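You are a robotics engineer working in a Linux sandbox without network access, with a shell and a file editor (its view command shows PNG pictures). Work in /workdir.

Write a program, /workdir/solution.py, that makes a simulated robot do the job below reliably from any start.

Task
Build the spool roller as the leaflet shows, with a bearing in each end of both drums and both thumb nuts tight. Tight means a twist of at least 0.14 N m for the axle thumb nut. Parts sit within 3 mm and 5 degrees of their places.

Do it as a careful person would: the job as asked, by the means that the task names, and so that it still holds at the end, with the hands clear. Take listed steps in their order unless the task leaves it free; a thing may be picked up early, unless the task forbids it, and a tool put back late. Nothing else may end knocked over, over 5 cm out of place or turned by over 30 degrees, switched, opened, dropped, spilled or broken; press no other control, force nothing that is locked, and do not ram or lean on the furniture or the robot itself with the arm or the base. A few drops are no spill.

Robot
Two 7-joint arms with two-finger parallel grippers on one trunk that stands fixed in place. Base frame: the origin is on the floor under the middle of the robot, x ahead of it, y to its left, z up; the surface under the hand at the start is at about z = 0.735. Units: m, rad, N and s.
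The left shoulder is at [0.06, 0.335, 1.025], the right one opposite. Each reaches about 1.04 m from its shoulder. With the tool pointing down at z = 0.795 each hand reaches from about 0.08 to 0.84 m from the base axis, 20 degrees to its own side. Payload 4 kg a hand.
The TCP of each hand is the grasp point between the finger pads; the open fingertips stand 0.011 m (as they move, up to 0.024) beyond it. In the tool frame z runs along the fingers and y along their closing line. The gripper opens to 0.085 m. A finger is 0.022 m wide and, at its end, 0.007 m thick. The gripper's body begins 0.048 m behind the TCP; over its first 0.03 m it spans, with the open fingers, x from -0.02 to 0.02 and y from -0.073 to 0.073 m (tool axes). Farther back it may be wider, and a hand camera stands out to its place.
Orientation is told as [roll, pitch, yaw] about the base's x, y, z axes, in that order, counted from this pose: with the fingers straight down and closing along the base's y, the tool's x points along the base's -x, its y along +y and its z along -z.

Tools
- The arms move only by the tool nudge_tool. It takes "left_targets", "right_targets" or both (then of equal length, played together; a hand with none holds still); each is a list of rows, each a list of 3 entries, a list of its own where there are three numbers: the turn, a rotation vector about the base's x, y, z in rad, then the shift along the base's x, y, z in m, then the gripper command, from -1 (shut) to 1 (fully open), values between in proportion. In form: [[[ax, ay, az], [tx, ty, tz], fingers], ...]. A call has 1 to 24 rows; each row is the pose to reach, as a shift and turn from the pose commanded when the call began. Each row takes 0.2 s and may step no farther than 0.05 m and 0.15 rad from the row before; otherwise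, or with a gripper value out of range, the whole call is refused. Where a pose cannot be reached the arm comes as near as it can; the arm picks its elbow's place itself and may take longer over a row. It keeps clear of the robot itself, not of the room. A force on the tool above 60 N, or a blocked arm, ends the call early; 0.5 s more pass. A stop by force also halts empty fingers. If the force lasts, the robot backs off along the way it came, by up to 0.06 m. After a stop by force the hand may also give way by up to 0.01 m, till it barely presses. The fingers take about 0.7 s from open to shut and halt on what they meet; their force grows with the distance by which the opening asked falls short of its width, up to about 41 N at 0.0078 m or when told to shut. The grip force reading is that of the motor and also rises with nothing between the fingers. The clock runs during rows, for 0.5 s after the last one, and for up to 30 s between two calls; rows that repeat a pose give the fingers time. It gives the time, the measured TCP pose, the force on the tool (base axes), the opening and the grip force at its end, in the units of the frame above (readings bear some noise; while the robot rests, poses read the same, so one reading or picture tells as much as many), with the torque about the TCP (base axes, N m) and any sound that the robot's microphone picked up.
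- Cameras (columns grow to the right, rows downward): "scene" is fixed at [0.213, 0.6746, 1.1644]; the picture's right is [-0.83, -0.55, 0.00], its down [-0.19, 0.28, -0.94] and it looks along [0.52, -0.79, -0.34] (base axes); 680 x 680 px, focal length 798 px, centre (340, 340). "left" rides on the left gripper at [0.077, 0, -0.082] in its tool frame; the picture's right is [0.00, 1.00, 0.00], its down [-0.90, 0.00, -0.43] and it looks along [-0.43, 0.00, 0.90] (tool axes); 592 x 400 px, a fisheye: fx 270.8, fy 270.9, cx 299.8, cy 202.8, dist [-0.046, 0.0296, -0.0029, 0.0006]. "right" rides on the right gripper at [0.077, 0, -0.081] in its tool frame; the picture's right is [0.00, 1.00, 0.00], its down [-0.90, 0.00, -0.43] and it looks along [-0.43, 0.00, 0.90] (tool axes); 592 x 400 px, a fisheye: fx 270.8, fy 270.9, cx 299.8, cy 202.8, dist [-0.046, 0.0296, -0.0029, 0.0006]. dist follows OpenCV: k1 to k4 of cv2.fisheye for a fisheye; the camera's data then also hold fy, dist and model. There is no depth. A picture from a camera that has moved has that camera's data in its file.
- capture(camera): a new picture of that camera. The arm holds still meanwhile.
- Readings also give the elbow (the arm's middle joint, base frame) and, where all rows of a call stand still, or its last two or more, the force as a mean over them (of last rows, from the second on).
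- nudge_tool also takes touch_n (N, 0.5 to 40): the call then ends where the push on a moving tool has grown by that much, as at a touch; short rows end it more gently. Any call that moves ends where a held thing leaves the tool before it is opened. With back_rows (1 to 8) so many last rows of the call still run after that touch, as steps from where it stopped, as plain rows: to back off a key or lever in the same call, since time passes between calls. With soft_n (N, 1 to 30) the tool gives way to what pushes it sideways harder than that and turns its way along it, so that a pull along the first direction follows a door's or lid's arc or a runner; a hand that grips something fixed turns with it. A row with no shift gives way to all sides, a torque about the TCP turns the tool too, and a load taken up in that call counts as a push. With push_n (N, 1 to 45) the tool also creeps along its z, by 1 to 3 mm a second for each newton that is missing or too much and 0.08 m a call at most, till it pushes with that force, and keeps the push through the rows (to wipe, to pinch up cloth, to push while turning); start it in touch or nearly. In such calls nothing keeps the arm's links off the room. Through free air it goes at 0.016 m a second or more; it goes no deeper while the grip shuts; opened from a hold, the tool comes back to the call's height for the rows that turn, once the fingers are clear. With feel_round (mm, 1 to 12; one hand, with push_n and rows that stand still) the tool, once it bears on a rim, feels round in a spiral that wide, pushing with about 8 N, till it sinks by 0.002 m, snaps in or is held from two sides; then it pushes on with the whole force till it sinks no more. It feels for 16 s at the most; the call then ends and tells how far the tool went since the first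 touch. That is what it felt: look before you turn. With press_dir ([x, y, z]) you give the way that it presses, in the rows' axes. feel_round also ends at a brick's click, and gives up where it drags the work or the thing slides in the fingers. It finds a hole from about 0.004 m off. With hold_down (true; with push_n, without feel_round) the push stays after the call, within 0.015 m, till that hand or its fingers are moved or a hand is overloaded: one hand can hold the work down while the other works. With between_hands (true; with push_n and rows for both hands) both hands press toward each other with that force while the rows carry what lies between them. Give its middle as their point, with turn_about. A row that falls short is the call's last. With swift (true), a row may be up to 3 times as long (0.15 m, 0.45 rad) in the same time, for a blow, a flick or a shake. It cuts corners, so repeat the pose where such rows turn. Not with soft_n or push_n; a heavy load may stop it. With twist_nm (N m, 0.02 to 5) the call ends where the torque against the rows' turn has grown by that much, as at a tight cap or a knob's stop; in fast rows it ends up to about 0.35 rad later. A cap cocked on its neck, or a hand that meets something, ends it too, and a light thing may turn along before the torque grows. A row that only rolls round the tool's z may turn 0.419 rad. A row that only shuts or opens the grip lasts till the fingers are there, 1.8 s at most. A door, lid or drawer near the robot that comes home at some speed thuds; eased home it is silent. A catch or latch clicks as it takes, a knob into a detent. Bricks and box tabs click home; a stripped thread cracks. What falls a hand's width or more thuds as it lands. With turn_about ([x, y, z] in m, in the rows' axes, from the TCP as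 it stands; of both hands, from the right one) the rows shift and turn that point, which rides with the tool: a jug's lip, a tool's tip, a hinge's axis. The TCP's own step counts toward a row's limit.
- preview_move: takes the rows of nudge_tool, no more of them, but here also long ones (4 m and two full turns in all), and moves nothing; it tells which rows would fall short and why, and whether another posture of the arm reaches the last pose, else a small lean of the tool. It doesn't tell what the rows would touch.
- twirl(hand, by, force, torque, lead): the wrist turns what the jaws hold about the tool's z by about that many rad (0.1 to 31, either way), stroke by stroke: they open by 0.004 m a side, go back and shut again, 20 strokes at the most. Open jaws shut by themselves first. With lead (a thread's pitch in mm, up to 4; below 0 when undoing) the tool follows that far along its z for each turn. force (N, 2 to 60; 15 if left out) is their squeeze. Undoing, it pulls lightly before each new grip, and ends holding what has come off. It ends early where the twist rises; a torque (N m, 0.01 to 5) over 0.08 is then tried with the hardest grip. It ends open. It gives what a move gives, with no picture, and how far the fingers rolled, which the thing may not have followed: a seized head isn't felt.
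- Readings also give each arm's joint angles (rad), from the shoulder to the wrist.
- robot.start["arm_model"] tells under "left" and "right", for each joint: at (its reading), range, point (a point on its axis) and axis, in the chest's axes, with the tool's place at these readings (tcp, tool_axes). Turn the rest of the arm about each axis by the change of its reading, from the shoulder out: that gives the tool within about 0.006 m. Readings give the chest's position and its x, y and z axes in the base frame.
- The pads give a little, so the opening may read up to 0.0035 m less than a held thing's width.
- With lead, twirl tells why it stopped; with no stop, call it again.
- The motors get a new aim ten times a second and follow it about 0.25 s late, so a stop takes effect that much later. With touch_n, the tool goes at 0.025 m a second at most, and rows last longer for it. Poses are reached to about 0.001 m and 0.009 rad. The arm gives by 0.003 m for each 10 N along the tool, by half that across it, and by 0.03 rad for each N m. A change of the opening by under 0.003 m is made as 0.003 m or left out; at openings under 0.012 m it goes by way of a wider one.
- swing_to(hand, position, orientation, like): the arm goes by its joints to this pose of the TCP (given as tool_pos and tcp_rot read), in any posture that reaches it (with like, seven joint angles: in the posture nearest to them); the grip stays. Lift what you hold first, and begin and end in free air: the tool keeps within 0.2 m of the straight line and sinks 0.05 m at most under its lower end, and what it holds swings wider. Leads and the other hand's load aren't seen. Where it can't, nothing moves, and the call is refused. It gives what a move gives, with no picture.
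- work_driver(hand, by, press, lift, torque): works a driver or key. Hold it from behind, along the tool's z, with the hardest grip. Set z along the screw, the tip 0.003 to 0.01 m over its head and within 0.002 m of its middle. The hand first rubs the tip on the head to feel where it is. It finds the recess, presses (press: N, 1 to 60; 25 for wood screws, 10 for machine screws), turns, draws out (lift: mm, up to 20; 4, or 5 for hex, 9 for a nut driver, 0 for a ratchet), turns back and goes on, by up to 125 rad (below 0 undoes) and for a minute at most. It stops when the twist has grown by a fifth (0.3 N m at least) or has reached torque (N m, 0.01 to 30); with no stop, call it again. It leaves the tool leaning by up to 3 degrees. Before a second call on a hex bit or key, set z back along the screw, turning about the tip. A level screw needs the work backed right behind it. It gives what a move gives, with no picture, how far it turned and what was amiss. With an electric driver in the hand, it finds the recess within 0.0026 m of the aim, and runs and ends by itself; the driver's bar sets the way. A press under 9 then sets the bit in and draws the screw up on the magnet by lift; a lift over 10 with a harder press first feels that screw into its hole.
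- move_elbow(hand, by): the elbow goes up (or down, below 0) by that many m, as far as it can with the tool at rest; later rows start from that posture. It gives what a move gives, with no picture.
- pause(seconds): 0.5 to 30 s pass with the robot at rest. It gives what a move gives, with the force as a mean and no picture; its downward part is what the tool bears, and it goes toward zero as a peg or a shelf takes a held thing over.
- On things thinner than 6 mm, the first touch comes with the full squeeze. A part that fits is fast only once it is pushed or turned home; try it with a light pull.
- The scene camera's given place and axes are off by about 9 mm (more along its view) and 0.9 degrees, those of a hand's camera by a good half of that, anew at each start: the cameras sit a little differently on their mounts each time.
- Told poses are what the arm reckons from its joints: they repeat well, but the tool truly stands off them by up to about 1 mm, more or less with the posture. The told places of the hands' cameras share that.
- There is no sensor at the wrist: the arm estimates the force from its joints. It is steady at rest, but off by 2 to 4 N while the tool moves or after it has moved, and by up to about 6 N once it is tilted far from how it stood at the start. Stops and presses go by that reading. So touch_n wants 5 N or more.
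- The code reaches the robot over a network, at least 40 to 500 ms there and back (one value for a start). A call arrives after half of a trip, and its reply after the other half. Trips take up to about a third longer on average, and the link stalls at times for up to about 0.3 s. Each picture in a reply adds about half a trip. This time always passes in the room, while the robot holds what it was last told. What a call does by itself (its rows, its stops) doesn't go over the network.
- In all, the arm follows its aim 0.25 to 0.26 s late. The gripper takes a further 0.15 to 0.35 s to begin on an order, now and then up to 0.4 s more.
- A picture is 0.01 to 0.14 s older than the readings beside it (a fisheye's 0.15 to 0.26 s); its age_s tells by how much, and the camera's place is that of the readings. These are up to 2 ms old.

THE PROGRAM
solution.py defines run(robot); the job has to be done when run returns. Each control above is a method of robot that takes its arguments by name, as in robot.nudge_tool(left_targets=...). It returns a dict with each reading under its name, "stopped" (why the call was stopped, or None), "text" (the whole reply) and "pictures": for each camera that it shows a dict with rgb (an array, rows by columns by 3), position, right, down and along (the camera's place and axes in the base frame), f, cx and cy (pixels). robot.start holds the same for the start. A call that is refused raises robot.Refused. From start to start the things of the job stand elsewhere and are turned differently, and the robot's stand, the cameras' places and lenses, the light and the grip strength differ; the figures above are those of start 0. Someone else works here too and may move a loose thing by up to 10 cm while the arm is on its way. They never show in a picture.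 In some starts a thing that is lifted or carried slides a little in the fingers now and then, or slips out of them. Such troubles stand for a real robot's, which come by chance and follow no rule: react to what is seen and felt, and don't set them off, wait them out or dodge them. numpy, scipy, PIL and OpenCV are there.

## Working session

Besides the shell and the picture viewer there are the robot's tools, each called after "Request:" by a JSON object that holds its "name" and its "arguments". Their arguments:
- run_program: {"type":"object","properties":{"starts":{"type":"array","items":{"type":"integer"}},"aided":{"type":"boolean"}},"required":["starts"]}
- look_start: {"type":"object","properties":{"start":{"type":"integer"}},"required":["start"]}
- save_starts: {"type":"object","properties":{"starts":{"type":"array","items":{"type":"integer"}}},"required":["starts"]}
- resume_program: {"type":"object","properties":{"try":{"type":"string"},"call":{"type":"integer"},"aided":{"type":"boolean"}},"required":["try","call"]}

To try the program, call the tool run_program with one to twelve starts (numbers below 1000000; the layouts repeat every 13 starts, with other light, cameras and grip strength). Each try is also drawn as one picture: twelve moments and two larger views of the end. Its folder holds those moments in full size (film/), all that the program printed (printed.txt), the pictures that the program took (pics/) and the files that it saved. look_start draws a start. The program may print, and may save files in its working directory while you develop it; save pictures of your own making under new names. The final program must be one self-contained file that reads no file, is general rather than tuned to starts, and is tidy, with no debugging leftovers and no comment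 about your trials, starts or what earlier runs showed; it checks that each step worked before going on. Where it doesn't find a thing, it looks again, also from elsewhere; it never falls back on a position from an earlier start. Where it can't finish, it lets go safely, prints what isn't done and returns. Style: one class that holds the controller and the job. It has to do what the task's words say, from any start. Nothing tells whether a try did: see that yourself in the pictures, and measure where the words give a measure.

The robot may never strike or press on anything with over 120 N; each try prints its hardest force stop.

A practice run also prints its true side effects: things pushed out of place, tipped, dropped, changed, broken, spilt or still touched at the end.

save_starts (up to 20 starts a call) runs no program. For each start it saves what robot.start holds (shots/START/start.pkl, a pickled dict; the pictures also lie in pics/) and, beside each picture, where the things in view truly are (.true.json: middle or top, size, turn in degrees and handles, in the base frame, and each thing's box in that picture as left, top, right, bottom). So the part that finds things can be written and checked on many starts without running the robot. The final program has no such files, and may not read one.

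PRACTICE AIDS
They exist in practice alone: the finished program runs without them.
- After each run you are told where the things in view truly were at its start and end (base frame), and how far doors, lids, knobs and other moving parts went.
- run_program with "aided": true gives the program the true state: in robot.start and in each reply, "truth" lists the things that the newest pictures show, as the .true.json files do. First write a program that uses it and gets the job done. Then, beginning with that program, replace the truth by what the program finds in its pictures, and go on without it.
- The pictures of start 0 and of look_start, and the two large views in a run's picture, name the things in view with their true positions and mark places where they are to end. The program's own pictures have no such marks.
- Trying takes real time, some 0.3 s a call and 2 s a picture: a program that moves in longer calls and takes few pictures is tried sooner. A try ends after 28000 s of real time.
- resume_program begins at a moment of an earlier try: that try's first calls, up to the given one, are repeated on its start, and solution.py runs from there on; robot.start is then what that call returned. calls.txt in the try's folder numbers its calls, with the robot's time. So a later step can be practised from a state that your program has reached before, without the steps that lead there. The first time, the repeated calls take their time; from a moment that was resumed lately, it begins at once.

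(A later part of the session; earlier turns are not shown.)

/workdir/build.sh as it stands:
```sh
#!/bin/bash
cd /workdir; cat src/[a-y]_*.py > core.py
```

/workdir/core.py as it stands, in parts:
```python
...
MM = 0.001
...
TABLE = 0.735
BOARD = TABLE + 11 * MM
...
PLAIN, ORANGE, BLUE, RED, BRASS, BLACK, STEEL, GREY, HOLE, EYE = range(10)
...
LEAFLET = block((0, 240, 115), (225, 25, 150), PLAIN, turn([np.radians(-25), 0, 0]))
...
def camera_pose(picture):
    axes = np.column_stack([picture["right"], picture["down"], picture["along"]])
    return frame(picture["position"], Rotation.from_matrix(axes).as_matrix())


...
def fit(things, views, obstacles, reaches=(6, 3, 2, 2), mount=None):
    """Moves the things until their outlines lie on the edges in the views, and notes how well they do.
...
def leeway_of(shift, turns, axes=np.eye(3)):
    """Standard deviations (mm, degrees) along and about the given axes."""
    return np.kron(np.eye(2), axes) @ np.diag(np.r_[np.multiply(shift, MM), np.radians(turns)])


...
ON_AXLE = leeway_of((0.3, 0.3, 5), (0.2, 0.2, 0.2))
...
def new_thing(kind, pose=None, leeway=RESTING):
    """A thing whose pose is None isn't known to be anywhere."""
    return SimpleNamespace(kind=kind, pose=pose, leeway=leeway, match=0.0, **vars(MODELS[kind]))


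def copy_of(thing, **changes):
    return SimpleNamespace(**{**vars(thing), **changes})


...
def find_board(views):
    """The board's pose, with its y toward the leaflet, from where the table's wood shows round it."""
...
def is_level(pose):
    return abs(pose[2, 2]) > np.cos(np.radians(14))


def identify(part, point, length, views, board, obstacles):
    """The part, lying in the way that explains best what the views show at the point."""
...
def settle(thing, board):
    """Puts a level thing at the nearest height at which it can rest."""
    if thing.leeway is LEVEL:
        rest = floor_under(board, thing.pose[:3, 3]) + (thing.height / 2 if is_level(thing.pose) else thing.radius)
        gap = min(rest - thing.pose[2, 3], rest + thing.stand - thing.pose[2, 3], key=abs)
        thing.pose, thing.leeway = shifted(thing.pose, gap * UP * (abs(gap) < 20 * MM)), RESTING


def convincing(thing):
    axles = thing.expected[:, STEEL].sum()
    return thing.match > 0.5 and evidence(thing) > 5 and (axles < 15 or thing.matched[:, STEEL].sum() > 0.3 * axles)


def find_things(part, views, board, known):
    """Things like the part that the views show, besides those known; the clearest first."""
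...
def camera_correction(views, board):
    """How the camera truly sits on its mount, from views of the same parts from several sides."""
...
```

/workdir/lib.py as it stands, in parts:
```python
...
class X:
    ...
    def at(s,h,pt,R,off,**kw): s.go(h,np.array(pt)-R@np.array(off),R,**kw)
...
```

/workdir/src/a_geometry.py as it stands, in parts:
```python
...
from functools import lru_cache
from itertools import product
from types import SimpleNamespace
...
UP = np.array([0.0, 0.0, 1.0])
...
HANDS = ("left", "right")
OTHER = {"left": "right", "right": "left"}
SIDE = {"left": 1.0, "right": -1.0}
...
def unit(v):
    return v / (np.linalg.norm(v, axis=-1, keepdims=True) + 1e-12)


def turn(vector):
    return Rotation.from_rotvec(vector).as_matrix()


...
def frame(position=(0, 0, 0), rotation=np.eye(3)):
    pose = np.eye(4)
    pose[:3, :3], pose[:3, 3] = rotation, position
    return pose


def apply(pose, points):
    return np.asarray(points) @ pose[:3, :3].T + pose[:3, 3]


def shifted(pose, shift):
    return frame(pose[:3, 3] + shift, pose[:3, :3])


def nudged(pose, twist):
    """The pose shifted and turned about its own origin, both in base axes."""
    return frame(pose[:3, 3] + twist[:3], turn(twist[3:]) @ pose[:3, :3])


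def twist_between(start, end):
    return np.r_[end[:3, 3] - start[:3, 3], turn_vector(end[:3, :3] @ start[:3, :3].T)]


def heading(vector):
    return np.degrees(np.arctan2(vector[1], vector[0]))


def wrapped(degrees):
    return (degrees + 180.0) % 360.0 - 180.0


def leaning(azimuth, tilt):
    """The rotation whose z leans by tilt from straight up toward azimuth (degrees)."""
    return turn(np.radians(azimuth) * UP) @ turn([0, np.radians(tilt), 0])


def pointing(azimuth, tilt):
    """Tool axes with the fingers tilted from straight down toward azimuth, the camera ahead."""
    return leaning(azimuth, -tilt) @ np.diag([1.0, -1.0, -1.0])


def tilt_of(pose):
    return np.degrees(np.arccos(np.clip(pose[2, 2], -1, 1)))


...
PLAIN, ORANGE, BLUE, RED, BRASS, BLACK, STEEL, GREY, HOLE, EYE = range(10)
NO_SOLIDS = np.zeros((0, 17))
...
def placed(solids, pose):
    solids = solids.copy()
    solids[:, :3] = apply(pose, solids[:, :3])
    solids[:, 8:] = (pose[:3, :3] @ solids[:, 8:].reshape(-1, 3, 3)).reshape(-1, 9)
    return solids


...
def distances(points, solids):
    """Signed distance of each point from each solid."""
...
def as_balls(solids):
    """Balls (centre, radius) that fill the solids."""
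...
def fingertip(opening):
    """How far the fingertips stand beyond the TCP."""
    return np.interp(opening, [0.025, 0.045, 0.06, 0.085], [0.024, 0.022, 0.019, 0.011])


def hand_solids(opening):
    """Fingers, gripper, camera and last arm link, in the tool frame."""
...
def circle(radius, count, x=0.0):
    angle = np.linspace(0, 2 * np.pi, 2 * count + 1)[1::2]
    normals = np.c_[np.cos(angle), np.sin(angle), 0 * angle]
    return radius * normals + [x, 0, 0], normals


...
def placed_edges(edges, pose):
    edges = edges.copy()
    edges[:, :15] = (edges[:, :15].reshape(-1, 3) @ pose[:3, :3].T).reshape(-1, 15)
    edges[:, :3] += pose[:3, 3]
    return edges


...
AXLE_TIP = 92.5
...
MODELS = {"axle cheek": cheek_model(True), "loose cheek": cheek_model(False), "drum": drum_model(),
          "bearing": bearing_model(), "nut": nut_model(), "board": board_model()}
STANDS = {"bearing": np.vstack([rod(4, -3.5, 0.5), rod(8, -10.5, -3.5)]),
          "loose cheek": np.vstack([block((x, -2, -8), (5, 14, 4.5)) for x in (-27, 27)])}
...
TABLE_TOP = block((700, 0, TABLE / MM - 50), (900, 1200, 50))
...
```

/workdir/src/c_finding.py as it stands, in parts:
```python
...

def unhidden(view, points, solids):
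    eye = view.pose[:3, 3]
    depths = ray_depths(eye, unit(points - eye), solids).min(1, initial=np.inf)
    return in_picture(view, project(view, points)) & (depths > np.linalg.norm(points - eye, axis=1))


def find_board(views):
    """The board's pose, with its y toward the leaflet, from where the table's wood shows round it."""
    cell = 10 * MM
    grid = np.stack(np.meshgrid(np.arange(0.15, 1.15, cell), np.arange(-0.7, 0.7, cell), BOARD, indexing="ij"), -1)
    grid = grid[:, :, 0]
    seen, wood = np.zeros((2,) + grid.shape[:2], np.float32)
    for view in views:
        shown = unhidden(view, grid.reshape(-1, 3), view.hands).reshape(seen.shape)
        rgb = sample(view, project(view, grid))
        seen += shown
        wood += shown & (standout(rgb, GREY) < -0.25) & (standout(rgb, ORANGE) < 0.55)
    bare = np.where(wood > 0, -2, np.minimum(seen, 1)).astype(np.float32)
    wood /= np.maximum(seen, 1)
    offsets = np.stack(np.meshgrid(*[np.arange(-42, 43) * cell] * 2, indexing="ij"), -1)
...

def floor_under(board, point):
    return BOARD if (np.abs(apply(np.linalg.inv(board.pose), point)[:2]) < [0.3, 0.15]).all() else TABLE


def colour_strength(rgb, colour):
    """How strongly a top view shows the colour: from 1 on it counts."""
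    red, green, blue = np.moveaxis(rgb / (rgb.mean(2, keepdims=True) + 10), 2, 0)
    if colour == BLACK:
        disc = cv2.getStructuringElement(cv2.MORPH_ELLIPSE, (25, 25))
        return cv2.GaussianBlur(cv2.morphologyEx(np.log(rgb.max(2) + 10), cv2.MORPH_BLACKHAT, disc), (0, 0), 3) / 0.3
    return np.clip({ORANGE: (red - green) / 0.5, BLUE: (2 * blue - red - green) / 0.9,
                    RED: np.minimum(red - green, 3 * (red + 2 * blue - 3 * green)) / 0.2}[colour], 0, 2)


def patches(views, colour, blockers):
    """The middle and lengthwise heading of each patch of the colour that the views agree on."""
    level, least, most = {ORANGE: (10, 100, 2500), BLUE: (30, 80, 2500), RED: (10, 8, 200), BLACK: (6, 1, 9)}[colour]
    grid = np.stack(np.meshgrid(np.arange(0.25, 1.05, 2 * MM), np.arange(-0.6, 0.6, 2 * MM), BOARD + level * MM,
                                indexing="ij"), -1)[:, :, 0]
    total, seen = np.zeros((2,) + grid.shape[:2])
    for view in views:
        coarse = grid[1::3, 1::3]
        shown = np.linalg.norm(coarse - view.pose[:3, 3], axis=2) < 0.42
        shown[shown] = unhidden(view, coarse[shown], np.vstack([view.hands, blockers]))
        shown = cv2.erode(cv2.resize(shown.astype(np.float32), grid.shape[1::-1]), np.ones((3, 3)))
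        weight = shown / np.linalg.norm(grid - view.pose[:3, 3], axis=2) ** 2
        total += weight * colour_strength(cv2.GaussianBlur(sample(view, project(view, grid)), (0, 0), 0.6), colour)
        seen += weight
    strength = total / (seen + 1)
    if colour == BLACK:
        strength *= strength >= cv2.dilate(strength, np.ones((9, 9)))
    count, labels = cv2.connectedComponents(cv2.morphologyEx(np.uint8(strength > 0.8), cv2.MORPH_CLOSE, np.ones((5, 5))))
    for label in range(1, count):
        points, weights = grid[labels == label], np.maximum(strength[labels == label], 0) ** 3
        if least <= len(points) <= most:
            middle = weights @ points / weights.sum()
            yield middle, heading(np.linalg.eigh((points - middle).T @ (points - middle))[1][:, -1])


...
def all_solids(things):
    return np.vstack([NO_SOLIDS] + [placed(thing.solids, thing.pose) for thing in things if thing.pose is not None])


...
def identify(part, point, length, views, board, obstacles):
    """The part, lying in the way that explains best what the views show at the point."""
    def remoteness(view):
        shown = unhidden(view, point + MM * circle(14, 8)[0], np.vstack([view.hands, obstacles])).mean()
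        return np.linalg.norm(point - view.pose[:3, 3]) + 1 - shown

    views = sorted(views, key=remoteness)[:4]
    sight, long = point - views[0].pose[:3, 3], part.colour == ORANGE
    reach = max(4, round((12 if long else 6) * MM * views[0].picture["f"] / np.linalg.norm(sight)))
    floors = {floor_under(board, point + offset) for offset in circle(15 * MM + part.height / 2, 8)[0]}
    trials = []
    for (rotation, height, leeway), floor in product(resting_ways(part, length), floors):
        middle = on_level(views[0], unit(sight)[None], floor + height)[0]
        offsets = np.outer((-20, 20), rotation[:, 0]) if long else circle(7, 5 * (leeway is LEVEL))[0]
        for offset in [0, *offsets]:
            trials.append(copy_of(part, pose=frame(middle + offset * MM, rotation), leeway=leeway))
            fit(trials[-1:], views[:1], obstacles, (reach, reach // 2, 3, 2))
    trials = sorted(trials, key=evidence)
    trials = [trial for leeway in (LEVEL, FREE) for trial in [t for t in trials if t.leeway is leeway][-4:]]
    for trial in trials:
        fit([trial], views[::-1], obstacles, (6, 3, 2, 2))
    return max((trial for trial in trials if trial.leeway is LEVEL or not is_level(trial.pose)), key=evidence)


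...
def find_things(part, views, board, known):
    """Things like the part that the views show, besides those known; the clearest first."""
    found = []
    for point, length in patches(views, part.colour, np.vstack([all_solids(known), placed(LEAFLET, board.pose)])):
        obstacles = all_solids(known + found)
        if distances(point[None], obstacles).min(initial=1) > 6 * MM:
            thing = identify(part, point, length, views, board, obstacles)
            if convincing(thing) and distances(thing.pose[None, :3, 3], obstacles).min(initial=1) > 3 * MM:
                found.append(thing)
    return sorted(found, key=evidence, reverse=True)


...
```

View /workdir/v/a.png

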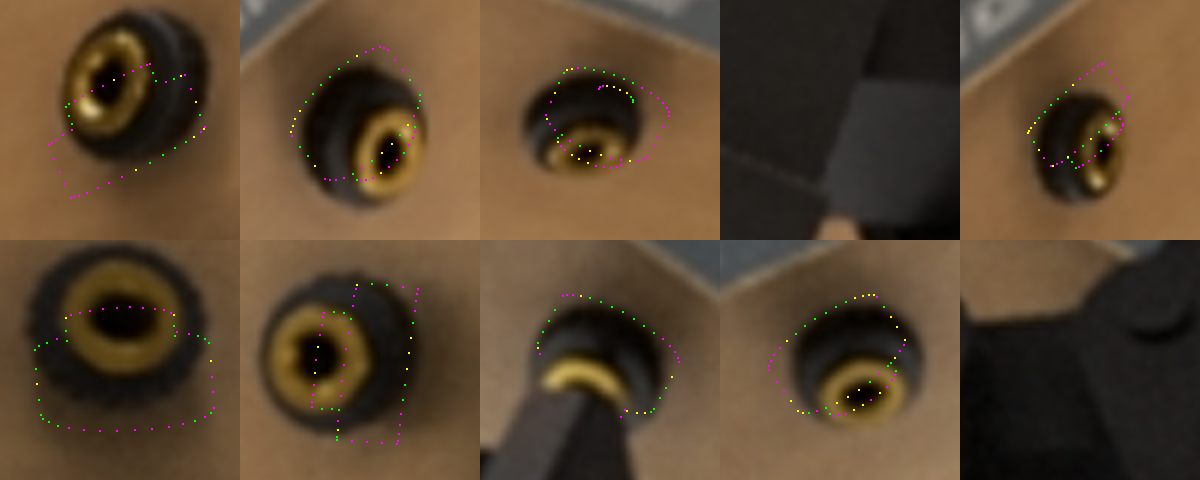

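```bash
cd /workdir && python - <<'E'
s=open('src/c_finding.py').read()
s=s.replace('''def floor_under(board, point):
    return BOARD if (np.abs(apply(np.linalg.inv(board.pose), point)[:2]) < [0.3, 0.15]).all() else TABLE
''','''def floor_under(board, points):
    return np.where((np.abs(apply(np.linalg.inv(board.pose), points)[..., :2]) < [0.3, 0.15]).all(-1), BOARD, TABLE)
''')
s=s.replace('''def unhidden(view''','''def top_grid(cell, reach):
    """Points at the board's height, in rows along x, as far as the arms work."""
    axes = np.arange(0.65 - reach, 0.65 + reach, cell), np.arange(-1.5 * reach, 1.5 * reach, cell), BOARD
    return np.stack(np.meshgrid(*axes, indexing="ij"), -1)[:, :, 0]


def unhidden(view''')
s=s.replace('''    grid = np.stack(np.meshgrid(np.arange(0.15, 1.15, cell), np.arange(-0.7, 0.7, cell), BOARD, indexing="ij"), -1)
    grid = grid[:, :, 0]
''','''    grid = top_grid(cell, 0.5)
''')
s=s.replace("def patches(views, colour, blockers):","def patches(views, colour, board, blockers):")
s=s.replace('''    grid = np.stack(np.meshgrid(np.arange(0.25, 1.05, 2 * MM), np.arange(-0.6, 0.6, 2 * MM), BOARD + level * MM,
                                indexing="ij"), -1)[:, :, 0]
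''','''    grid = top_grid(2 * MM, 0.4)
    grid[..., 2] = cv2.blur(floor_under(board, grid), (9, 9)) + level * MM
    blockers = np.vstack([blockers, placed(LEAFLET, board.pose)])
''')
s=s.replace("floors = {floor_under(board, point + offset) for offset in circle(15 * MM + part.height / 2, 8)[0]}","floors = set(floor_under(board, point + circle(15 * MM + part.height / 2, 8)[0]))")
s=s.replace("patches(views, part.colour, np.vstack([all_solids(known), placed(LEAFLET, board.pose)]))","patches(views, part.colour, board, all_solids(known))")
s=s.replace("(0, 0), 3) / 0.3","(0, 0), 3.5) / 0.28")
s=s.replace("RED: (10, 8, 200), BLACK: (6, 1, 9)","RED: (10, 8, 200), BLACK: (8, 1, 9)")
open('src/c_finding.py','w').write(s)
E
./build.sh; python t13.py | grep -v "left\|right"
```

```text
     drum 0.95 ev 139 err [-0.5  2.  -0.4] tilt 0 / 0 az -164
     bearing 0.97 ev 111 err [ 0.2  1.5 -0.6] tilt 0 / 0 az -93
     nut 0.90 ev 91 err [ 0.3  0.8 -0.1] tilt 0 / 0 az 174
     nut 0.78 ev 63 err [ 0.2  0.6 -1. ] tilt 60 / 61 az 169
   found 10 19.7s
     nut 0.89 ev 89 err [-0.1 -0.2 -0.3] tilt 0 / 0 az 165
     nut 0.83 ev 85 err [-0.2 -0.4  0.4] tilt 51 / 51 az -178
     nut 0.68 ev 14 err [197.7 145.5  -0.5] tilt 0 / 0 az -29
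   found 11 16.2s
     nut 0.89 ev 90 err [ 1.  -0.6 -0.2] tilt 0 / 0 az -8
     nut 0.87 ev 84 err [-0.1  0.8 -0.4] tilt 0 / 0 az -27
   found 10 24.2s
     nut 0.85 ev 108 err [-0.5 -0.1  0.8] tilt 180 / 180 az -138
     nut 0.94 ev 100 err [-0.4  0.1  0.4] tilt 0 / 0 az 167
   found 10 13.7s
     drum 0.93 ev 121 err [ 1.5  0.  -0.7] tilt 0 / 0 az -166
     nut 0.92 ev 96 err [ 0.8 -1.1 -0.2] tilt 0 / 0 az 106
     nut 0.86 ev 78 err [-0.1 -0.1 -0.3] tilt 88 / 90 az -170
     nut 0.53 ev 9 err [ 310.5 -103.9    7.5] tilt 52 / 90 az 0
   found 11 17.5s
     drum 0.92 ev 121 err [ 3.   0.3 -0.4] tilt 0 / 0 az -126
     bearing 0.98 ev 111 err [ 1.5 -0.1 -0.1] tilt 0 / 0 az 127
     bearing 0.96 ev 108 err [ 1.7 -0.4  0. ] tilt 0 / 0 az -32
     nut 0.95 ev 99 err [0.2 0.3 1.3] tilt 0 / 0 az 176
     nut 0.90 ev 90 err [1.  0.2 0.2] tilt 0 / 0 az 147
   found 10 14.0s
```

```bash
cd /workdir && cat > src/d_planning.py <<'E'


# ---------------------------------------------------------------- reach, room and grips

SHOULDER = {hand: np.array([0.06, 0.335 * SIDE[hand], 1.025]) for hand in HANDS}
UPPER_ARM, FOREARM, WRIST = 0.421, 0.314, 0.3095
CARRY_HEIGHT = BOARD + 114 * MM
AZIMUTHS = range(0, 360, 15)
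PITCH = 1.25 * MM

# The line along which the pads touch a part (its middle and half its length), the part's width there,
# and how far beyond the TCP that line is best held, all in mm.
HOLDS = {"bearing": ((0, 0, 0), 3, 22, 19), "loose cheek": ((0, -1.85, 0), 3.2, 22.3, 19),
         "nut": ((0, 0, 2.25), 4.5, 24.4, 19), "drum": ((0, 0, 35.5), 1.5, 36, 10), "lying drum": ((0, 0, 0), 9, 30, 14)}

# Tilts of the hand and what each costs: the best ones let its camera see both the part and the axle.
FITTING_TILTS = {"bearing": {37: 0, 25: 0.5, 15: 0.8, 0: 1}, "drum": {20: 0, 10: 0.5, 30: 0.7, 0: 1},
                 "loose cheek": {45: 0, 30: 0.5, 15: 1, 0: 1.3}}
TURNING_TILTS = {tilt: (tilt / 60) ** 2 for tilt in range(-40, 61, 10)}


def azimuth_of(hand, pose):
    """Where the hand's camera side faces, counted so that the wrist can turn from any value to any other."""
    middle = -25 * SIDE[hand]
    return middle + wrapped(heading(pose[:3, 1]) + 90 - middle)


def arm_joints(hand, pose):
    """The elbow, when it is as high as it can be, and the wrist."""
    wrist = pose[:3, 3] - WRIST * pose[:3, 2]
    span, way = np.linalg.norm(wrist - SHOULDER[hand]), unit(wrist - SHOULDER[hand])
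    along = (span ** 2 + UPPER_ARM ** 2 - FOREARM ** 2) / (2 * span)
    return SHOULDER[hand] + along * way + max(UPPER_ARM ** 2 - along ** 2, 0) ** 0.5 * unit(UP - way * way[2]), wrist


def strain(hand, pose):
    """How awkward the pose is for the arm; infinite if it is out of reach."""
    elbow, wrist = arm_joints(hand, pose)
    span = np.linalg.norm(wrist - SHOULDER[hand])
    swing = azimuth_of(hand, pose) - heading(wrist - SHOULDER[hand])
    if not 0.35 < span < 0.727 or abs(swing) > 156 or unit(wrist - elbow) @ pose[:3, 2] < -0.35:
        return np.inf
    stretch, crossing = max(span - 0.66, 0.45 - span, 0), max(0.05 - SIDE[hand] * wrist[1], 0)
    return (swing / 90) ** 2 + (stretch / 0.05) ** 2 + (crossing / 0.1) ** 2


@lru_cache(maxsize=None)
def hand_balls(opening):
    """The hand as balls in the tool frame, with the corners of its fingertips."""
    corners = product((-11 * MM, 11 * MM), np.outer((-1, 1), (opening / 2, opening / 2 + 7.5 * MM)).ravel())
    return np.vstack([as_balls(hand_solids(opening))] + [(x, y, fingertip(opening), 0) for x, y in corners])


def gaps(hand, pose, balls, solids):
    """How near the balls that ride with the tool, and the arm, come to each solid."""
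    elbow, wrist = arm_joints(hand, pose)
    arm = np.c_[np.vstack([np.linspace(SHOULDER[hand], elbow, 7), np.linspace(elbow, wrist, 6)]), np.full(13, 0.055)]
    balls = np.vstack([np.c_[apply(pose, balls[:, :3]), balls[:, 3]], arm])
    return (distances(balls[:, :3], solids) - balls[:, 3:]).min(0)


def raised(pose, balls, way=UP):
    """The pose drawn back until everything that rides with the tool is above the tallest part."""
    lowest = (apply(pose, balls[:, :3])[:, 2] - balls[:, 3]).min()
    return shifted(pose, way * max(CARRY_HEIGHT - lowest, 0) / way[2])


def sweep(hand, start, end):
    """Small steps from start to end that turn the way round which the wrist can."""
    swing = np.radians(azimuth_of(hand, end) - azimuth_of(hand, start)) * np.r_[0, 0, 0, UP]
    twist = twist_between(start, nudged(end, -swing))
    count = 1 + int(max(np.linalg.norm(twist[:3]) / 0.04, np.linalg.norm(np.abs(twist[3:]) + np.abs(swing[3:])) / 0.135))
    return [nudged(nudged(start, twist * share), swing * share) for share in np.linspace(0, 1, count + 1)[1:]]


def route(hand, start, end, balls, solids):
    """The lowest way from start to end that is in reach and keeps clear."""
    least = min(12 * MM, *(gaps(hand, pose, balls, solids).min() - 2 * MM for pose in (start, end)))
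    level = min(raised(pose, balls)[2, 3] for pose in (start, end))
    for height in level + np.array([0, 0.015, 0.035, 0.07, 0.12, 0.18, 0.25]):
        corners = [raised(shifted(pose, max(height - pose[2, 3], 0) * UP), balls) for pose in (start, end)]
        legs = [sweep(hand, a, b) for a, b in zip([start] + corners, corners + [end]) if not np.allclose(a, b)]
        poses = sum(legs, [])
        if all(np.linalg.norm(arm_joints(hand, pose)[1] - SHOULDER[hand]) < 0.731
               and gaps(hand, pose, balls, solids).min() > least for pose in poses):
            return poses
    raise RuntimeError(f"the {hand} hand finds no clear way")


def cheapest(hand, poses, balls, solids, dislike=None, load=(), straight=False):
    """The cost of the best of the poses, and that pose.  The first two solids are the table and the board.

    The hand comes from above, or straight along its fingers, and has to reach that far with its load.
    """
    best, costs = (np.inf, None), [strain(hand, pose) + (dislike(pose) if dislike else 0) for pose in poses]
    for index in np.argsort(costs):
        pose, cost = poses[index], costs[index]
        if cost >= best[0]:
            break
        above = raised(pose, np.vstack([balls, *load]), -pose[:3, 2] if straight else UP)
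        if np.isfinite(strain(hand, above)):
            way = twist_between(pose, above)
            room = np.min([gaps(hand, nudged(pose, way * share), balls, solids) for share in (0, 0.15, 0.5, 1)], 0)
            cost += 2 * (np.clip(1 - room[2:] / (12 * MM), 0, 1) ** 2).sum()
            if room.min() > 0.5 * MM and cost < best[0]:
                best = cost, pose
    return best


def hold_of(part):
    return HOLDS["lying drum" if part.kind == "drum" and not is_level(part.pose) else part.kind]


def design_grip(hold, rotation, rests):
    """The cost and the pose, in the part's frame, of the fullest grip with these tool axes.

    The fingertips stay off the floor at each rest: a pose of the part and the floor's height there.
    """
    middle, half, width, depth = (np.multiply(value, MM) for value in hold)
    tip = fingertip(width)
    spots = np.array(list(product(np.arange(-8, 8.1, 0.5), [0], np.arange(6, 27, 0.5)))) * MM
    line = spots[:, None] + np.linspace(-half, half, 21)[:, None] * rotation[2]
    bare = 1 - ((np.abs(line[..., 0]) < 10.5 * MM) & (line[..., 2] < tip - 0.3 * MM)).mean(1)
    cost = (3 * bare) ** 2 + ((spots - depth * UP) ** 2).sum(1) / (12 * MM) ** 2
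    for pose, floor in rests:
        corners = np.array([(-11 * MM, 0, tip), (11 * MM, 0, tip)]) - spots[:, None]
        cost[apply(pose, middle)[2] + (corners @ (pose[2, :3] @ rotation)).min(1) < floor + 1.2 * MM] = np.inf
    cost[bare > 0.65] = np.inf
    return cost.min(), frame(middle - rotation @ spots[cost.argmin()], rotation)


def spun(position, lean=0, azimuths=AZIMUTHS):
    return [frame(position, leaning(azimuth, lean)) for azimuth in azimuths]


def same_poses(part):
    """The poses that a part's roundness makes equal to its own, each with its y level."""
    if part.colour == ORANGE:
        return [part.pose]
    axis = part.pose[:3, 2] * (-1 if part.kind != "nut" and part.pose[2, 2] < 0 else 1)
    if is_level(part.pose):
        return spun(part.pose[:3, 3], 0 if axis[2] > 0 else 180)
    return spun(part.pose[:3, 3], np.degrees(np.arccos(axis[2])), [heading(axis)])


def right_way_up(part):
    return is_level(part.pose) and (part.kind != "nut" or part.pose[2, 2] > 0)
E
cat > src/e_builder.py <<'E'


# ---------------------------------------------------------------- the controller and the job

class RollerBuilder:
    """A failed attempt at anything raises RuntimeError; the step is then made safe and tried again."""

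    def __init__(self, robot):
        self.robot, self.reading = robot, robot.start
        self.aim = {hand: self.tool(hand) for hand in HANDS}
        self.opening = {hand: 0.085 for hand in HANDS}
        self.mount = {hand: np.linalg.inv(self.tool(hand)) @ camera_pose(robot.start["pictures"][hand])
                      for hand in HANDS}
        self.held = {hand: None for hand in HANDS}
        self.steadying = None
        self.board, self.stands = new_thing("board"), NO_SOLIDS
        self.base = new_thing("axle cheek")
        self.seats = [SimpleNamespace(name=name if len(places) == 1 else f"{name} {number}", kind=kind,
                                      place=np.array([x, 0, z]) * MM, part=None, tight=False, done=False)
                      for name, kind, places, z in STEPS for number, x in enumerate(places, 1)]
        self.parts = [new_thing(kind) for kind in MODELS for seat in self.seats if seat.kind == kind]

    # ------------------------------------------------------------ the arms

    def tool(self, hand):
        rotation = Rotation.from_euler("xyz", self.reading[hand + "_tcp_rot"]).as_matrix()
        return frame(self.reading[hand + "_tool_pos"], rotation @ np.diag([-1.0, 1.0, -1.0]))

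    def width(self, hand):
        return self.reading[hand + "_grip_width"]

    def note(self, reading):
        """Takes a reading in, and with it where the held parts are, if they are still held."""
        self.reading = reading
        for hand, part in self.held.items():
            if part is not None:
                part.pose = self.tool(hand) @ np.linalg.inv(part.grip)
                if self.width(hand) < 5 * MM:
                    self.held[hand] = None
                    self.forget(part)
                    raise RuntimeError(f"the {part.kind} slipped out of the {hand} hand")

    def follow(self, hand, poses, turning=0.14, **stops):
        """Moves through the poses; False if the robot stopped on the way."""
        rows = []
        for start, end in zip([self.aim[hand]] + poses, poses):
            twist = twist_between(start, end)
            count = 1 + int(max(np.linalg.norm(twist[:3]) / 0.042, np.linalg.norm(twist[3:]) / turning))
            rows += [nudged(start, twist * (k + 1) / count) for k in range(count)]
        fingers = float(np.clip(self.opening[hand] / 0.0425 - 1, -1, 1))
        for first in range(0, len(rows), 24):
            twists = [twist_between(self.aim[hand], row) for row in rows[first:first + 24]]
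            targets = [[twist[3:].tolist(), twist[:3].tolist(), fingers] for twist in twists]
            self.reading = self.robot.nudge_tool(**{hand + "_targets": targets}, **stops)
            aim = nudged(self.aim[hand], twists[-1])
            stopped = self.reading["stopped"] or np.linalg.norm(twist_between(aim, self.tool(hand))[:3]) > 6 * MM
            self.aim[hand] = self.tool(hand) if stopped else aim
            self.note(self.reading)
            if stopped:
                return False
        return True

    def set_fingers(self, hand, opening):
        self.opening[hand] = opening
        self.follow(hand, [self.aim[hand]])

    def grasp(self, hand, width, what):
        self.set_fingers(hand, 0)
        if not width - 7.5 * MM < self.width(hand) < width + 2.5 * MM:
            raise RuntimeError(f"the {hand} hand didn't get hold of the {what}")

    def release(self, hand):
        self.held[hand] = None
        self.set_fingers(hand, max(self.width(hand), 0.02) + 12 * MM)

    def load_balls(self, part, grip):
        return as_balls(placed(part.solids, np.linalg.inv(grip)))

    def body(self, hand):
        """The hand and what it holds, as balls in the tool frame."""
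        part, balls = self.held[hand], hand_balls(round(self.opening[hand] or self.width(hand), 3))
        return balls if part is None else np.vstack([balls, self.load_balls(part, part.grip)])

    def hand_in_place(self, hand):
        return placed(hand_solids(self.width(hand)), self.tool(hand))

    def things(self, *excluded):
        return [thing for thing in [self.base] + self.parts
                if thing.pose is not None and not any(thing is other for other in excluded)]

    def obstacles(self, *excluded):
        """The table, the board and all that stands on them."""
        return np.vstack([TABLE_TOP, placed(np.vstack([self.board.solids, LEAFLET]), self.board.pose), self.stands,
                          all_solids(self.things(*excluded, *self.held.values()))])

    def go(self, hand, pose):
        solids = np.vstack([self.obstacles(), self.hand_in_place(OTHER[hand])])
        if not self.follow(hand, route(hand, self.aim[hand], pose, self.body(hand), solids)):
            raise RuntimeError(f"the {hand} hand was stopped on its way")

    def travel(self, hand, pose):
        """Brings the hand to a pose in free air, with the other hand out of the way and the elbow up."""
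        if self.steadying != OTHER[hand]:
            self.park(OTHER[hand])
        self.go(hand, pose)
        droop = arm_joints(hand, pose)[0][2] - self.reading[hand + "_elbow"][2]
        if droop > 0.06:
            self.note(self.robot.move_elbow(hand=hand, by=float(droop)))

    def park(self, hand):
        pose = frame((0.6, 0.41 * SIDE[hand], 0.98), pointing(-10 * SIDE[hand], 15))
        if np.linalg.norm(self.aim[hand][:3, 3] - pose[:3, 3]) > 0.01:
            self.go(hand, pose)

    def rise(self, hand, way=UP):
        if not self.follow(hand, [raised(self.aim[hand], self.body(hand), way)], touch_n=15):
            raise RuntimeError(f"the {hand} hand is held back")

    def approach(self, hand, pose, what):
        if not self.follow(hand, [pose], touch_n=8) and np.linalg.norm(twist_between(pose, self.tool(hand))[:3]) > 2 * MM:
            raise RuntimeError(f"the {hand} hand met something on its way to the {what}")

    # ------------------------------------------------------------ looking

    def view_of(self, picture, pose):
        return SimpleNamespace(picture=picture, pose=pose, hands=np.vstack([self.hand_in_place(h) for h in HANDS]))

    def look(self, hand):
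        self.note(self.robot.pause(seconds=0.5))
        self.aim[hand] = self.tool(hand)
        return self.view_of(self.robot.capture(camera=hand)["pictures"][hand], self.tool(hand) @ self.mount[hand])

    def watch(self, point, hand=None, unlike=()):
        """A slanting look at the point, from another side than the views that it is to be unlike."""
        def dislike(pose):
            view = SimpleNamespace(picture=self.robot.start["pictures"][side], pose=pose @ self.mount[side])
            sight = unit(point - view.pose[:3, 3])
            alike = max((sight @ unit(point - other.pose[:3, 3]) for other in unlike), default=0)
            blockers = np.vstack([placed(hand_solids(self.width(side)), pose), others])
            hidden = 1 - unhidden(view, point + MM * circle(14, 8)[0], blockers).mean()
            effort = twist_between(self.aim[side], pose)
            return (8 * hidden + 40 * max(alike - 0.85, 0) + 2 * np.linalg.norm(effort[:3])
                    + 0.5 * np.linalg.norm(effort[3:]) + 2 * (hand not in (None, side)))

        solids, choices = self.obstacles(), []
        others = solids[2:][distances(point[None], solids[2:])[0] > 12 * MM]
        for side in HANDS:
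            if side != self.steadying:
                if self.held[side] is None:
                    self.opening[side] = max(self.opening[side], 0.04)
                poses = [raised(frame(point - turn(np.radians(azimuth) * UP)[:, 0] * ahead, pointing(azimuth, tilt)),
                                self.body(side))
                         for azimuth, (tilt, ahead) in product(AZIMUTHS, ((37, 0.12), (20, 0.12), (10, 0.02)))]
                poses = [shifted(pose, 12 * MM * UP) for pose in poses if np.isfinite(strain(side, pose))]
                choices.append((*cheapest(side, poses, self.body(side), solids, dislike), side))
        cost, pose, side = min(choices, key=lambda choice: choice[0])
        if pose is None:
            raise RuntimeError("no hand can look at that place")
        self.travel(side, pose)
        return self.look(side)

    def measure(self, thing, views, reaches=(8, 4, 2, 2)):
        """Brings the thing's pose up to date; False if the views don't show it about there."""
        trial = copy_of(thing)
        fit([trial], views, all_solids(self.things(thing)), reaches)
        thing.match = trial.match
        if trial.match > 0.45:
            thing.pose = trial.pose
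        return trial.match > 0.45

    def forget(self, thing):
        thing.last_seen, thing.pose = thing.pose[:3, 3], None

    def adopt(self, thing, found):
        settle(found, self.board)
        thing.pose, thing.leeway = found.pose, found.leeway
        lift = thing.pose[2, 3] - BOARD - thing.height / 2
        if thing.stand and abs(lift - thing.stand) < 1 * MM:
            self.stands = np.vstack([self.stands, placed(STANDS[thing.kind], thing.pose)])

    def examine(self, thing, pose, views=()):
        """Finds out, from two sides, how the thing lies near that pose; False if it isn't there."""
        point, views = pose[:3, 3], list(views)
        while len(views) < 2:
            views.append(self.watch(point, unlike=views))
        length = heading(pose[:3, 0] if thing.colour == ORANGE else pose[:3, 2])
        found = identify(thing, point, length, views, self.board, all_solids(self.things(thing)))
        if convincing(found):
            self.adopt(thing, found)
        return convincing(found)

    def search(self, thing):
        """Looks for a thing, first near where it was last seen and then all over the table."""
        last_seen = getattr(thing, "last_seen", self.board.pose[:3, 3])
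        spots = apply(self.board.pose, list(product((-0.4, -0.2, 0, 0.2, 0.4), (0.06, -0.1, -0.28), [0])))
        spots = sorted(spots, key=lambda spot: np.linalg.norm(spot - last_seen))
        for spot in [np.r_[last_seen[:2], BOARD]] + spots:
            if min(np.linalg.norm((spot - shoulder)[:2]) for shoulder in SHOULDER.values()) < 0.9:
                view = self.watch(spot)
                for found in find_things(thing, [view], self.board, self.things())[:3]:
                    if self.examine(thing, found.pose, [view]):
                        return
        raise RuntimeError(f"the {thing.kind} is nowhere to be seen")

    def take_stock(self):
        for thing in [self.base] + self.parts:
            if thing.pose is None:
                self.search(thing)

    def calibrate(self, hand):
        """Turns the hand round above the parts, which tells how its camera sits; gives the views."""
        for shift in (0.0, -0.06, 0.06):
            spot = self.board.pose[:3, 3] + (0, 0.09 * SIDE[hand] + shift, 0.14)
            away = (spot - SHOULDER[hand]) * (1, 1, 0)
            spot -= unit(away) * max(np.linalg.norm(away) - 0.66, 0)
            stops = [frame(spot, pointing(SIDE[hand] * azimuth, 0)) for azimuth in (-165, -125, -55, 15)]
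            stops += [frame(spot + (0.02, SIDE[hand] * y, 0.01), pointing(-20 * SIDE[hand], 37)) for y in (-0.03, 0.11)]
            views = []
            for pose in stops:
                self.travel(hand, pose)
                views.append(self.look(hand))
            correction = camera_correction(views, self.board)
            if correction is not None:
                self.mount[hand] = self.mount[hand] @ correction
                return [copy_of(view, pose=view.pose @ correction) for view in views]
        raise RuntimeError(f"the {hand} camera doesn't make out the parts")

    def survey(self):
        views = [self.view_of(picture, camera_pose(picture)) for picture in self.robot.start["pictures"].values()]
        self.board = find_board(views)
        views = self.calibrate("left") + self.calibrate("right")
        fit([self.board], views, NO_SOLIDS, (25, 12, 6, 3, 2))
        for kind in ("axle cheek", "loose cheek", "drum", "bearing", "nut"):
            wanted = [thing for thing in [self.base] + self.parts if thing.kind == kind]
            for thing, found in zip(wanted, find_things(wanted[0], views, self.board, self.things())):
                self.adopt(thing, found)

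    # ------------------------------------------------------------ moving parts

    def plan_placing(self, hand, part, grip, goals, hold):
        """The cost and the tool's pose for letting the part go at, or as near above as it can, one of the goals."""
        balls, solids = hand_balls(hold[2] * MM), self.obstacles(part)
        beneath = solids[2:][np.linalg.norm(solids[2:, :2] - goals[0][:2, 3], axis=1) < 3 * MM]
        on_axle = max(self.base.pose[2, 3] + (AXLE_TIP - 5) * MM - goals[0][2, 3] + part.height / 2, 0)
        for lift in np.arange(0, min(on_axle, 25 * MM) + 1e-6, 0.5 * MM):
            if gaps(hand, shifted(goals[0] @ grip, lift * UP), balls, beneath).min(initial=1) > 1.1 * MM:
                poses = [shifted(goal @ grip, lift * UP) for goal in goals]
                return cheapest(hand, poses, np.vstack([balls, hand_balls((hold[2] + 12) * MM)]), solids,
                                lambda pose: np.linalg.norm(twist_between(self.aim[hand], pose)[3:]) * (part is self.held[hand]),
                                [self.load_balls(part, grip)])
        return np.inf, None

    def plan_move(self, parts, goals, tilts, hands=HANDS):
        """The best way to take one of the parts to one of the goal poses, or None."""
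        best = SimpleNamespace(cost=np.inf)
        for part, (tilt, cost), flip in product(parts, tilts.items(), (1, -1)):
            poses, hold = same_poses(part), hold_of(part)
            lean = tilt_of(poses[0])
            last_tilt = tilt + flip * (lean - tilt_of(goals[0]))
            if not -42 < last_tilt < 63 or (flip < 0 and len(poses) > 1 and len(goals) > 1 and lean == 0):
                continue
            rests = [(pose, floor_under(self.board, pose[:3, 3])) for pose in (poses[0], goals[0])]
            grip_cost, grip = design_grip(hold, pointing(90 - 90 * flip, tilt + flip * lean), rests)
            cost += grip_cost + ((last_tilt - tilt) / 90) ** 2
            for hand in hands if cost < best.cost else ():
                balls = np.vstack([hand_balls(hold[2] * MM), hand_balls((hold[2] + 16) * MM)])
                pick_cost, pick = cheapest(hand, [pose @ grip for pose in poses], balls, self.obstacles(part),
                                           load=[self.load_balls(part, grip)])
                if cost + pick_cost < best.cost:
                    total = cost + pick_cost + self.plan_placing(hand, part, grip, goals, hold)[0]
                    if total < best.cost:
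                        best = SimpleNamespace(cost=total, hand=hand, part=part, grip=grip, pick=pick, hold=hold)
        return best if np.isfinite(best.cost) else None

    def pick(self, move):
        hand, part, width = move.hand, move.part, move.hold[2] * MM
        part.pose, part.grip, part.hold = move.pick @ np.linalg.inv(move.grip), move.grip, move.hold
        part.leeway = leeway_of((8, 8, 0.3), (0.02, 0.02, 10 if part.colour == ORANGE else 0.02))
        if not is_level(part.pose):
            part.leeway = leeway_of((4, 4, 0.7), (2, 2, 3))
        self.opening[hand] = width + 16 * MM
        self.travel(hand, raised(move.pick, self.body(hand)))
        views = []
        for height in (35 * MM, 0):
            views.append(self.look(hand))
            if not self.measure(part, views[-1:], (10, 5, 3, 2)):
                self.forget(part)
                raise RuntimeError(f"the {part.kind} is no longer where it was")
            pose = part.pose @ part.grip
            above = max(self.aim[hand][2, 3] - pose[2, 3], height)
            self.follow(hand, [shifted(pose, above * UP)])
            self.approach(hand, shifted(pose, height * UP), part.kind)
        self.grasp(hand, width, part.kind)
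        part.grip = np.linalg.inv(part.pose) @ self.tool(hand)
        self.held[hand] = part
        self.rise(hand)

    def free_spots(self, part, lean):
        """Poses with that lean in which the part can rest on the board, clear of everything and near the arms."""
        spots = apply(self.board.pose, list(product(np.arange(-0.24, 0.25, 0.03), np.arange(-0.1, 0.11, 0.025), [0.01])))
        room = distances(spots, self.obstacles(part)[2:]).min(1) - np.linalg.norm(part.solids[:, :6], axis=1).max()
        spots = spots[np.argsort(-np.minimum(room, 0.05))[:max((room > 0.045).sum(), 6)]]
        chosen = [sorted(spots, key=lambda spot: np.linalg.norm(spot[:2] - (0.6, 0.13 * SIDE[hand])))[:3] for hand in HANDS]
        height = BOARD + (part.radius if 45 < lean < 135 else part.height / 2)
        return [pose for spot in sum(chosen, []) for pose in spun(np.r_[spot[:2], height], lean)]

    def set_down(self, hand, lean):
        part = self.held[hand]
        cost, pose = self.plan_placing(hand, part, part.grip, self.free_spots(part, lean), part.hold)
        if pose is None:
            raise RuntimeError(f"there is no place to put the {part.kind} down")
        self.travel(hand, raised(pose, self.body(hand)))
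        self.follow(hand, [shifted(pose, -2 * MM * UP)], touch_n=5)
        if self.tool(hand)[2, 3] > pose[2, 3] + 6 * MM:
            raise RuntimeError(f"the {part.kind} met something as it was put down")
        self.release(hand)
        self.rise(hand)
        if not self.examine(part, part.pose):
            self.forget(part)
            raise RuntimeError(f"the {part.kind} didn't stay where it was put")

    def rearrange(self, parts):
        """Sets a part down where it is easier to take, as far the right way up as one grip can turn it."""
        for lean in (0, 90, 180):
            moves = [self.plan_move([part], self.free_spots(part, lean), TURNING_TILTS) for part in parts]
            if any(moves):
                move = min(filter(None, moves), key=lambda move: move.cost)
                self.pick(move)
                return self.set_down(move.hand, lean)
        raise RuntimeError(f"no hand can take the {parts[0].kind}")

    def fetch(self, seat, goals, tilts, hands=HANDS):
        """Takes a part for the seat in a grip that can bring it to a goal; gives the hand."""
        parts = [part for part in self.parts if part.kind == seat.kind]
        for _ in range(5):
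            move = self.plan_move([part for part in parts if right_way_up(part)], goals, tilts, hands)
            if move:
                self.pick(move)
                return move.hand
            self.rearrange(parts)
        raise RuntimeError(f"no grip brings a {seat.kind} to its place")

    # ------------------------------------------------------------ fitting parts

    def seat_poses(self, seat, azimuths=AZIMUTHS, lift=0.0):
        pose = self.base.pose @ frame(seat.place + lift * UP)
        return [pose] if seat.kind == "loose cheek" else spun(pose[:3, 3], 0, azimuths)

    def line_up(self, hand, goals):
        """Brings the held part over its place, measuring both in one picture; gives the pose to let go at."""
        part, looked = self.held[hand], False
        for _ in range(6):
            cost, pose = self.plan_placing(hand, part, part.grip, goals(), part.hold)
            if pose is None:
                raise RuntimeError(f"the {part.kind} can't be brought to its place in this grip")
            above = raised(pose, self.body(hand))
            error = twist_between(self.aim[hand], above)
            if looked and np.linalg.norm(error[:2]) < 2 * MM and np.linalg.norm(error[3:]) < 0.03:
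                self.follow(hand, [above])
                return pose
            self.travel(hand, above)
            view = self.look(hand)
            looked = self.measure(self.base, [view])
            if not looked:
                self.forget(self.base)
                self.search(self.base)
                continue
            part.leeway = leeway_of((3, 0.4, 2), (0.3, 1 if part.height < 0.02 and part.colour != ORANGE else 5, 0.3),
                                    turn(np.radians(azimuth_of(hand, self.aim[hand])) * UP))
            if not self.measure(part, [view], (12, 6, 3, 2)):
                raise RuntimeError(f"the {part.kind} has shifted in the fingers")
            part.grip = np.linalg.inv(part.pose) @ self.tool(hand)
        raise RuntimeError(f"the {part.kind} doesn't line up with its axle")

    def lower_onto_axle(self, hand, seat, goals):
        part = self.held[hand]
        for offset in [np.zeros(3), np.zeros(3), *circle(1.2, 3)[0]]:
            pose = shifted(self.line_up(hand, goals), offset * MM)
            resting = (pose @ np.linalg.inv(part.grip))[2, 3] < goals()[0][2, 3] + 0.2 * MM
            self.follow(hand, [shifted(pose, (self.aim[hand][2, 3] - pose[2, 3]) * UP),
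                               shifted(pose, -3 * MM * UP * resting)], touch_n=6)
            if self.tool(hand)[2, 3] < pose[2, 3] + 3 * MM:
                seat.part = part
                return
            self.rise(hand)
        raise RuntimeError(f"the {part.kind} doesn't go onto its axle")

    def check_seat(self, seat):
        """Looks how high the part sits on its axle; once it is home, it belongs to the assembly."""
        part = seat.part
        part.pose, part.leeway = self.base.pose @ frame(seat.place), ON_AXLE
        view = self.watch(part.pose[:3, 3] + part.height / 2 * UP)
        if not self.measure(self.base, [view]):
            self.forget(part)
            self.forget(self.base)
            self.search(self.base)
            return
        home = self.base.pose @ frame(seat.place)
        lifts = np.arange(0, (AXLE_TIP + 12) * MM - seat.place[2], 4 * MM)
        trials = [copy_of(part, pose=shifted(home, lift * UP)) for lift in lifts]
        for trial in trials:
            fit([trial], [view], all_solids(self.things(part)), (4, 2, 2))
        best = max(trials, key=evidence)
        part.pose = best.pose
        if best.match < 0.4:
            seat.part = None
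            self.forget(part)
            raise RuntimeError(f"the {part.kind} isn't on its axle")
        if best.pose[2, 3] < home[2, 3] + 2.2 * MM and (seat.kind != "nut" or seat.tight):
            self.base.solids = np.vstack([self.base.solids, placed(part.solids, frame(seat.place))])
            self.base.edges = np.vstack([self.base.edges, placed_edges(part.edges, frame(seat.place))])
            self.parts = [other for other in self.parts if other is not part]
            seat.done = True

    def press_home(self, seat):
        """Presses a part that has stuck on its axle down with the fingertips."""
        part, choices = seat.part, []
        opening = 0.022 if part.kind == "drum" else 0.013
        top = part.pose[:3, 3] + (part.height / 2 + 2 * MM) * UP
        poses = [frame(top, pointing(azimuth, tilt)) @ frame((11 * MM * (tilt > 0), 0, -fingertip(opening)))
                 for azimuth, tilt in product(AZIMUTHS, (0, 15, 30))]
        for hand in HANDS:
            choices.append((*cheapest(hand, poses, hand_balls(opening), self.obstacles(part)), hand))
        cost, pose, hand = min(choices, key=lambda choice: choice[0])
        if pose is None:
            raise RuntimeError(f"no hand can press the {part.kind} home")
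        self.opening[hand] = opening
        self.travel(hand, raised(pose, self.body(hand)))
        depth = part.pose[2, 3] - self.seat_poses(seat)[0][2, 3] + 8 * MM
        self.follow(hand, [shifted(pose, -depth * UP)], touch_n=12)
        self.rise(hand)

    def fit_plain_part(self, seat):
        if seat.part is not None:
            return self.press_home(seat)
        hand = self.fetch(seat, self.seat_poses(seat), FITTING_TILTS[seat.kind])
        self.lower_onto_axle(hand, seat, lambda: self.seat_poses(seat))
        self.release(hand)
        self.rise(hand)

    # ------------------------------------------------------------ the thumb nuts

    def plan_stroke(self, seat):
        """The hand, its tilt and grip, and the azimuths, clockwise, through which it can turn the nut."""
        home = self.seat_poses(seat)[0]
        hand = "left" if home[1, 3] > self.base.pose[1, 3] else "right"
        balls, solids, strokes = hand_balls(0.036), self.obstacles(seat.part), []
        facing = heading(home[:3, 3] - SHOULDER[hand])
        for tilt in (0, 12, 20, 28):
            cost, grip = design_grip(HOLDS["nut"], pointing(0, tilt), [(home, home[2, 3] - 7.5 * MM)])
            load = [self.load_balls(MODELS["nut"], grip)]
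            azimuths = [facing + swing for swing in range(150, -151, -10)]
            usable = [np.isfinite(cheapest(hand, [pose @ grip], balls, solids, load=load)[0])
                      for pose in self.seat_poses(seat, azimuths)]
            runs = [[azimuth for azimuth, _ in run] for good, run in groupby(zip(azimuths, usable), lambda pair: pair[1]) if good]
            strokes += [SimpleNamespace(hand=hand, tilt=tilt, grip=grip, azimuths=run) for run in runs if len(run) > 5]
        if not strokes:
            raise RuntimeError("no hand can turn the nut where the roller stands")
        return max(strokes, key=lambda stroke: 10 * len(stroke.azimuths) - stroke.tilt)

    def steady(self, seat, stroke):
        """Holds the drum on the other axle, clear of the hand that turns."""
        hand = OTHER[stroke.hand]
        self.opening[hand] = 0.056
        for _ in range(3):
            middle = apply(self.base.pose, (-seat.place[0], 0, 35 * MM))
            swept = [placed(hand_solids(0.036), pose @ stroke.grip) for pose in self.seat_poses(seat, stroke.azimuths[::3])]
            poses = [frame(middle, pointing(azimuth, tilt)) @ frame((0, 0, -12 * MM))
                     for azimuth, tilt in product(AZIMUTHS, (50, 58, 66))]
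            balls = np.vstack([hand_balls(0.038), hand_balls(0.056)])
            cost, pose = cheapest(hand, poses, balls, np.vstack([self.obstacles()] + swept), straight=True)
            if pose is None:
                raise RuntimeError("no hand can hold the roller")
            self.travel(hand, raised(pose, balls, -pose[:3, 2]))
            before = self.base.pose
            if not self.measure(self.base, [self.look(hand)]):
                self.forget(self.base)
                raise RuntimeError("the roller is no longer where it was")
            pose = self.base.pose @ np.linalg.inv(before) @ pose
            self.follow(hand, [raised(pose, balls, -pose[:3, 2])])
            self.steadying = hand
            self.approach(hand, pose, "drum")
            return self.grasp(hand, 30 * MM, "drum")

    def stop_steadying(self):
        hand = self.steadying
        if hand is not None:
            self.set_fingers(hand, 0.056)
            self.rise(hand, -self.aim[hand][:3, 2])
            self.steadying = None

    def twists(self, hand, unloaded):
        """The twist on the nut, as the turning hand feels it and as the steadying hand does."""
        holder = OTHER[hand]
        push = np.subtract(self.reading[holder + "_force"], unloaded[holder + "_force"])
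        lever = self.tool(holder)[:3, 3] - self.tool(hand)[:3, 3]
        return self.reading[hand + "_torque"][2] - unloaded[hand + "_torque"][2], -np.cross(lever, push)[2]

    def turn_nut(self, hand, nut, grip, azimuths):
        """Turns the nut in the fingers through the azimuths, following its thread; False if it resists."""
        unloaded, home = self.reading, self.base.pose[2, 3] + STEPS[-1][3] * MM
        for first in range(0, len(azimuths) - 1, 6):
            start, poses = azimuths[first], []
            for azimuth in azimuths[first + 1:first + 7]:
                height = max(nut.pose[2, 3] - PITCH * (start - azimuth) / 360, home)
                poses += spun(np.r_[nut.pose[:2, 3], height], 0, [azimuth])
            before = azimuth_of(hand, self.aim[hand])
            free = self.follow(hand, [pose @ grip for pose in poses], twist_nm=0.25)
            turned = before - azimuth_of(hand, self.aim[hand])
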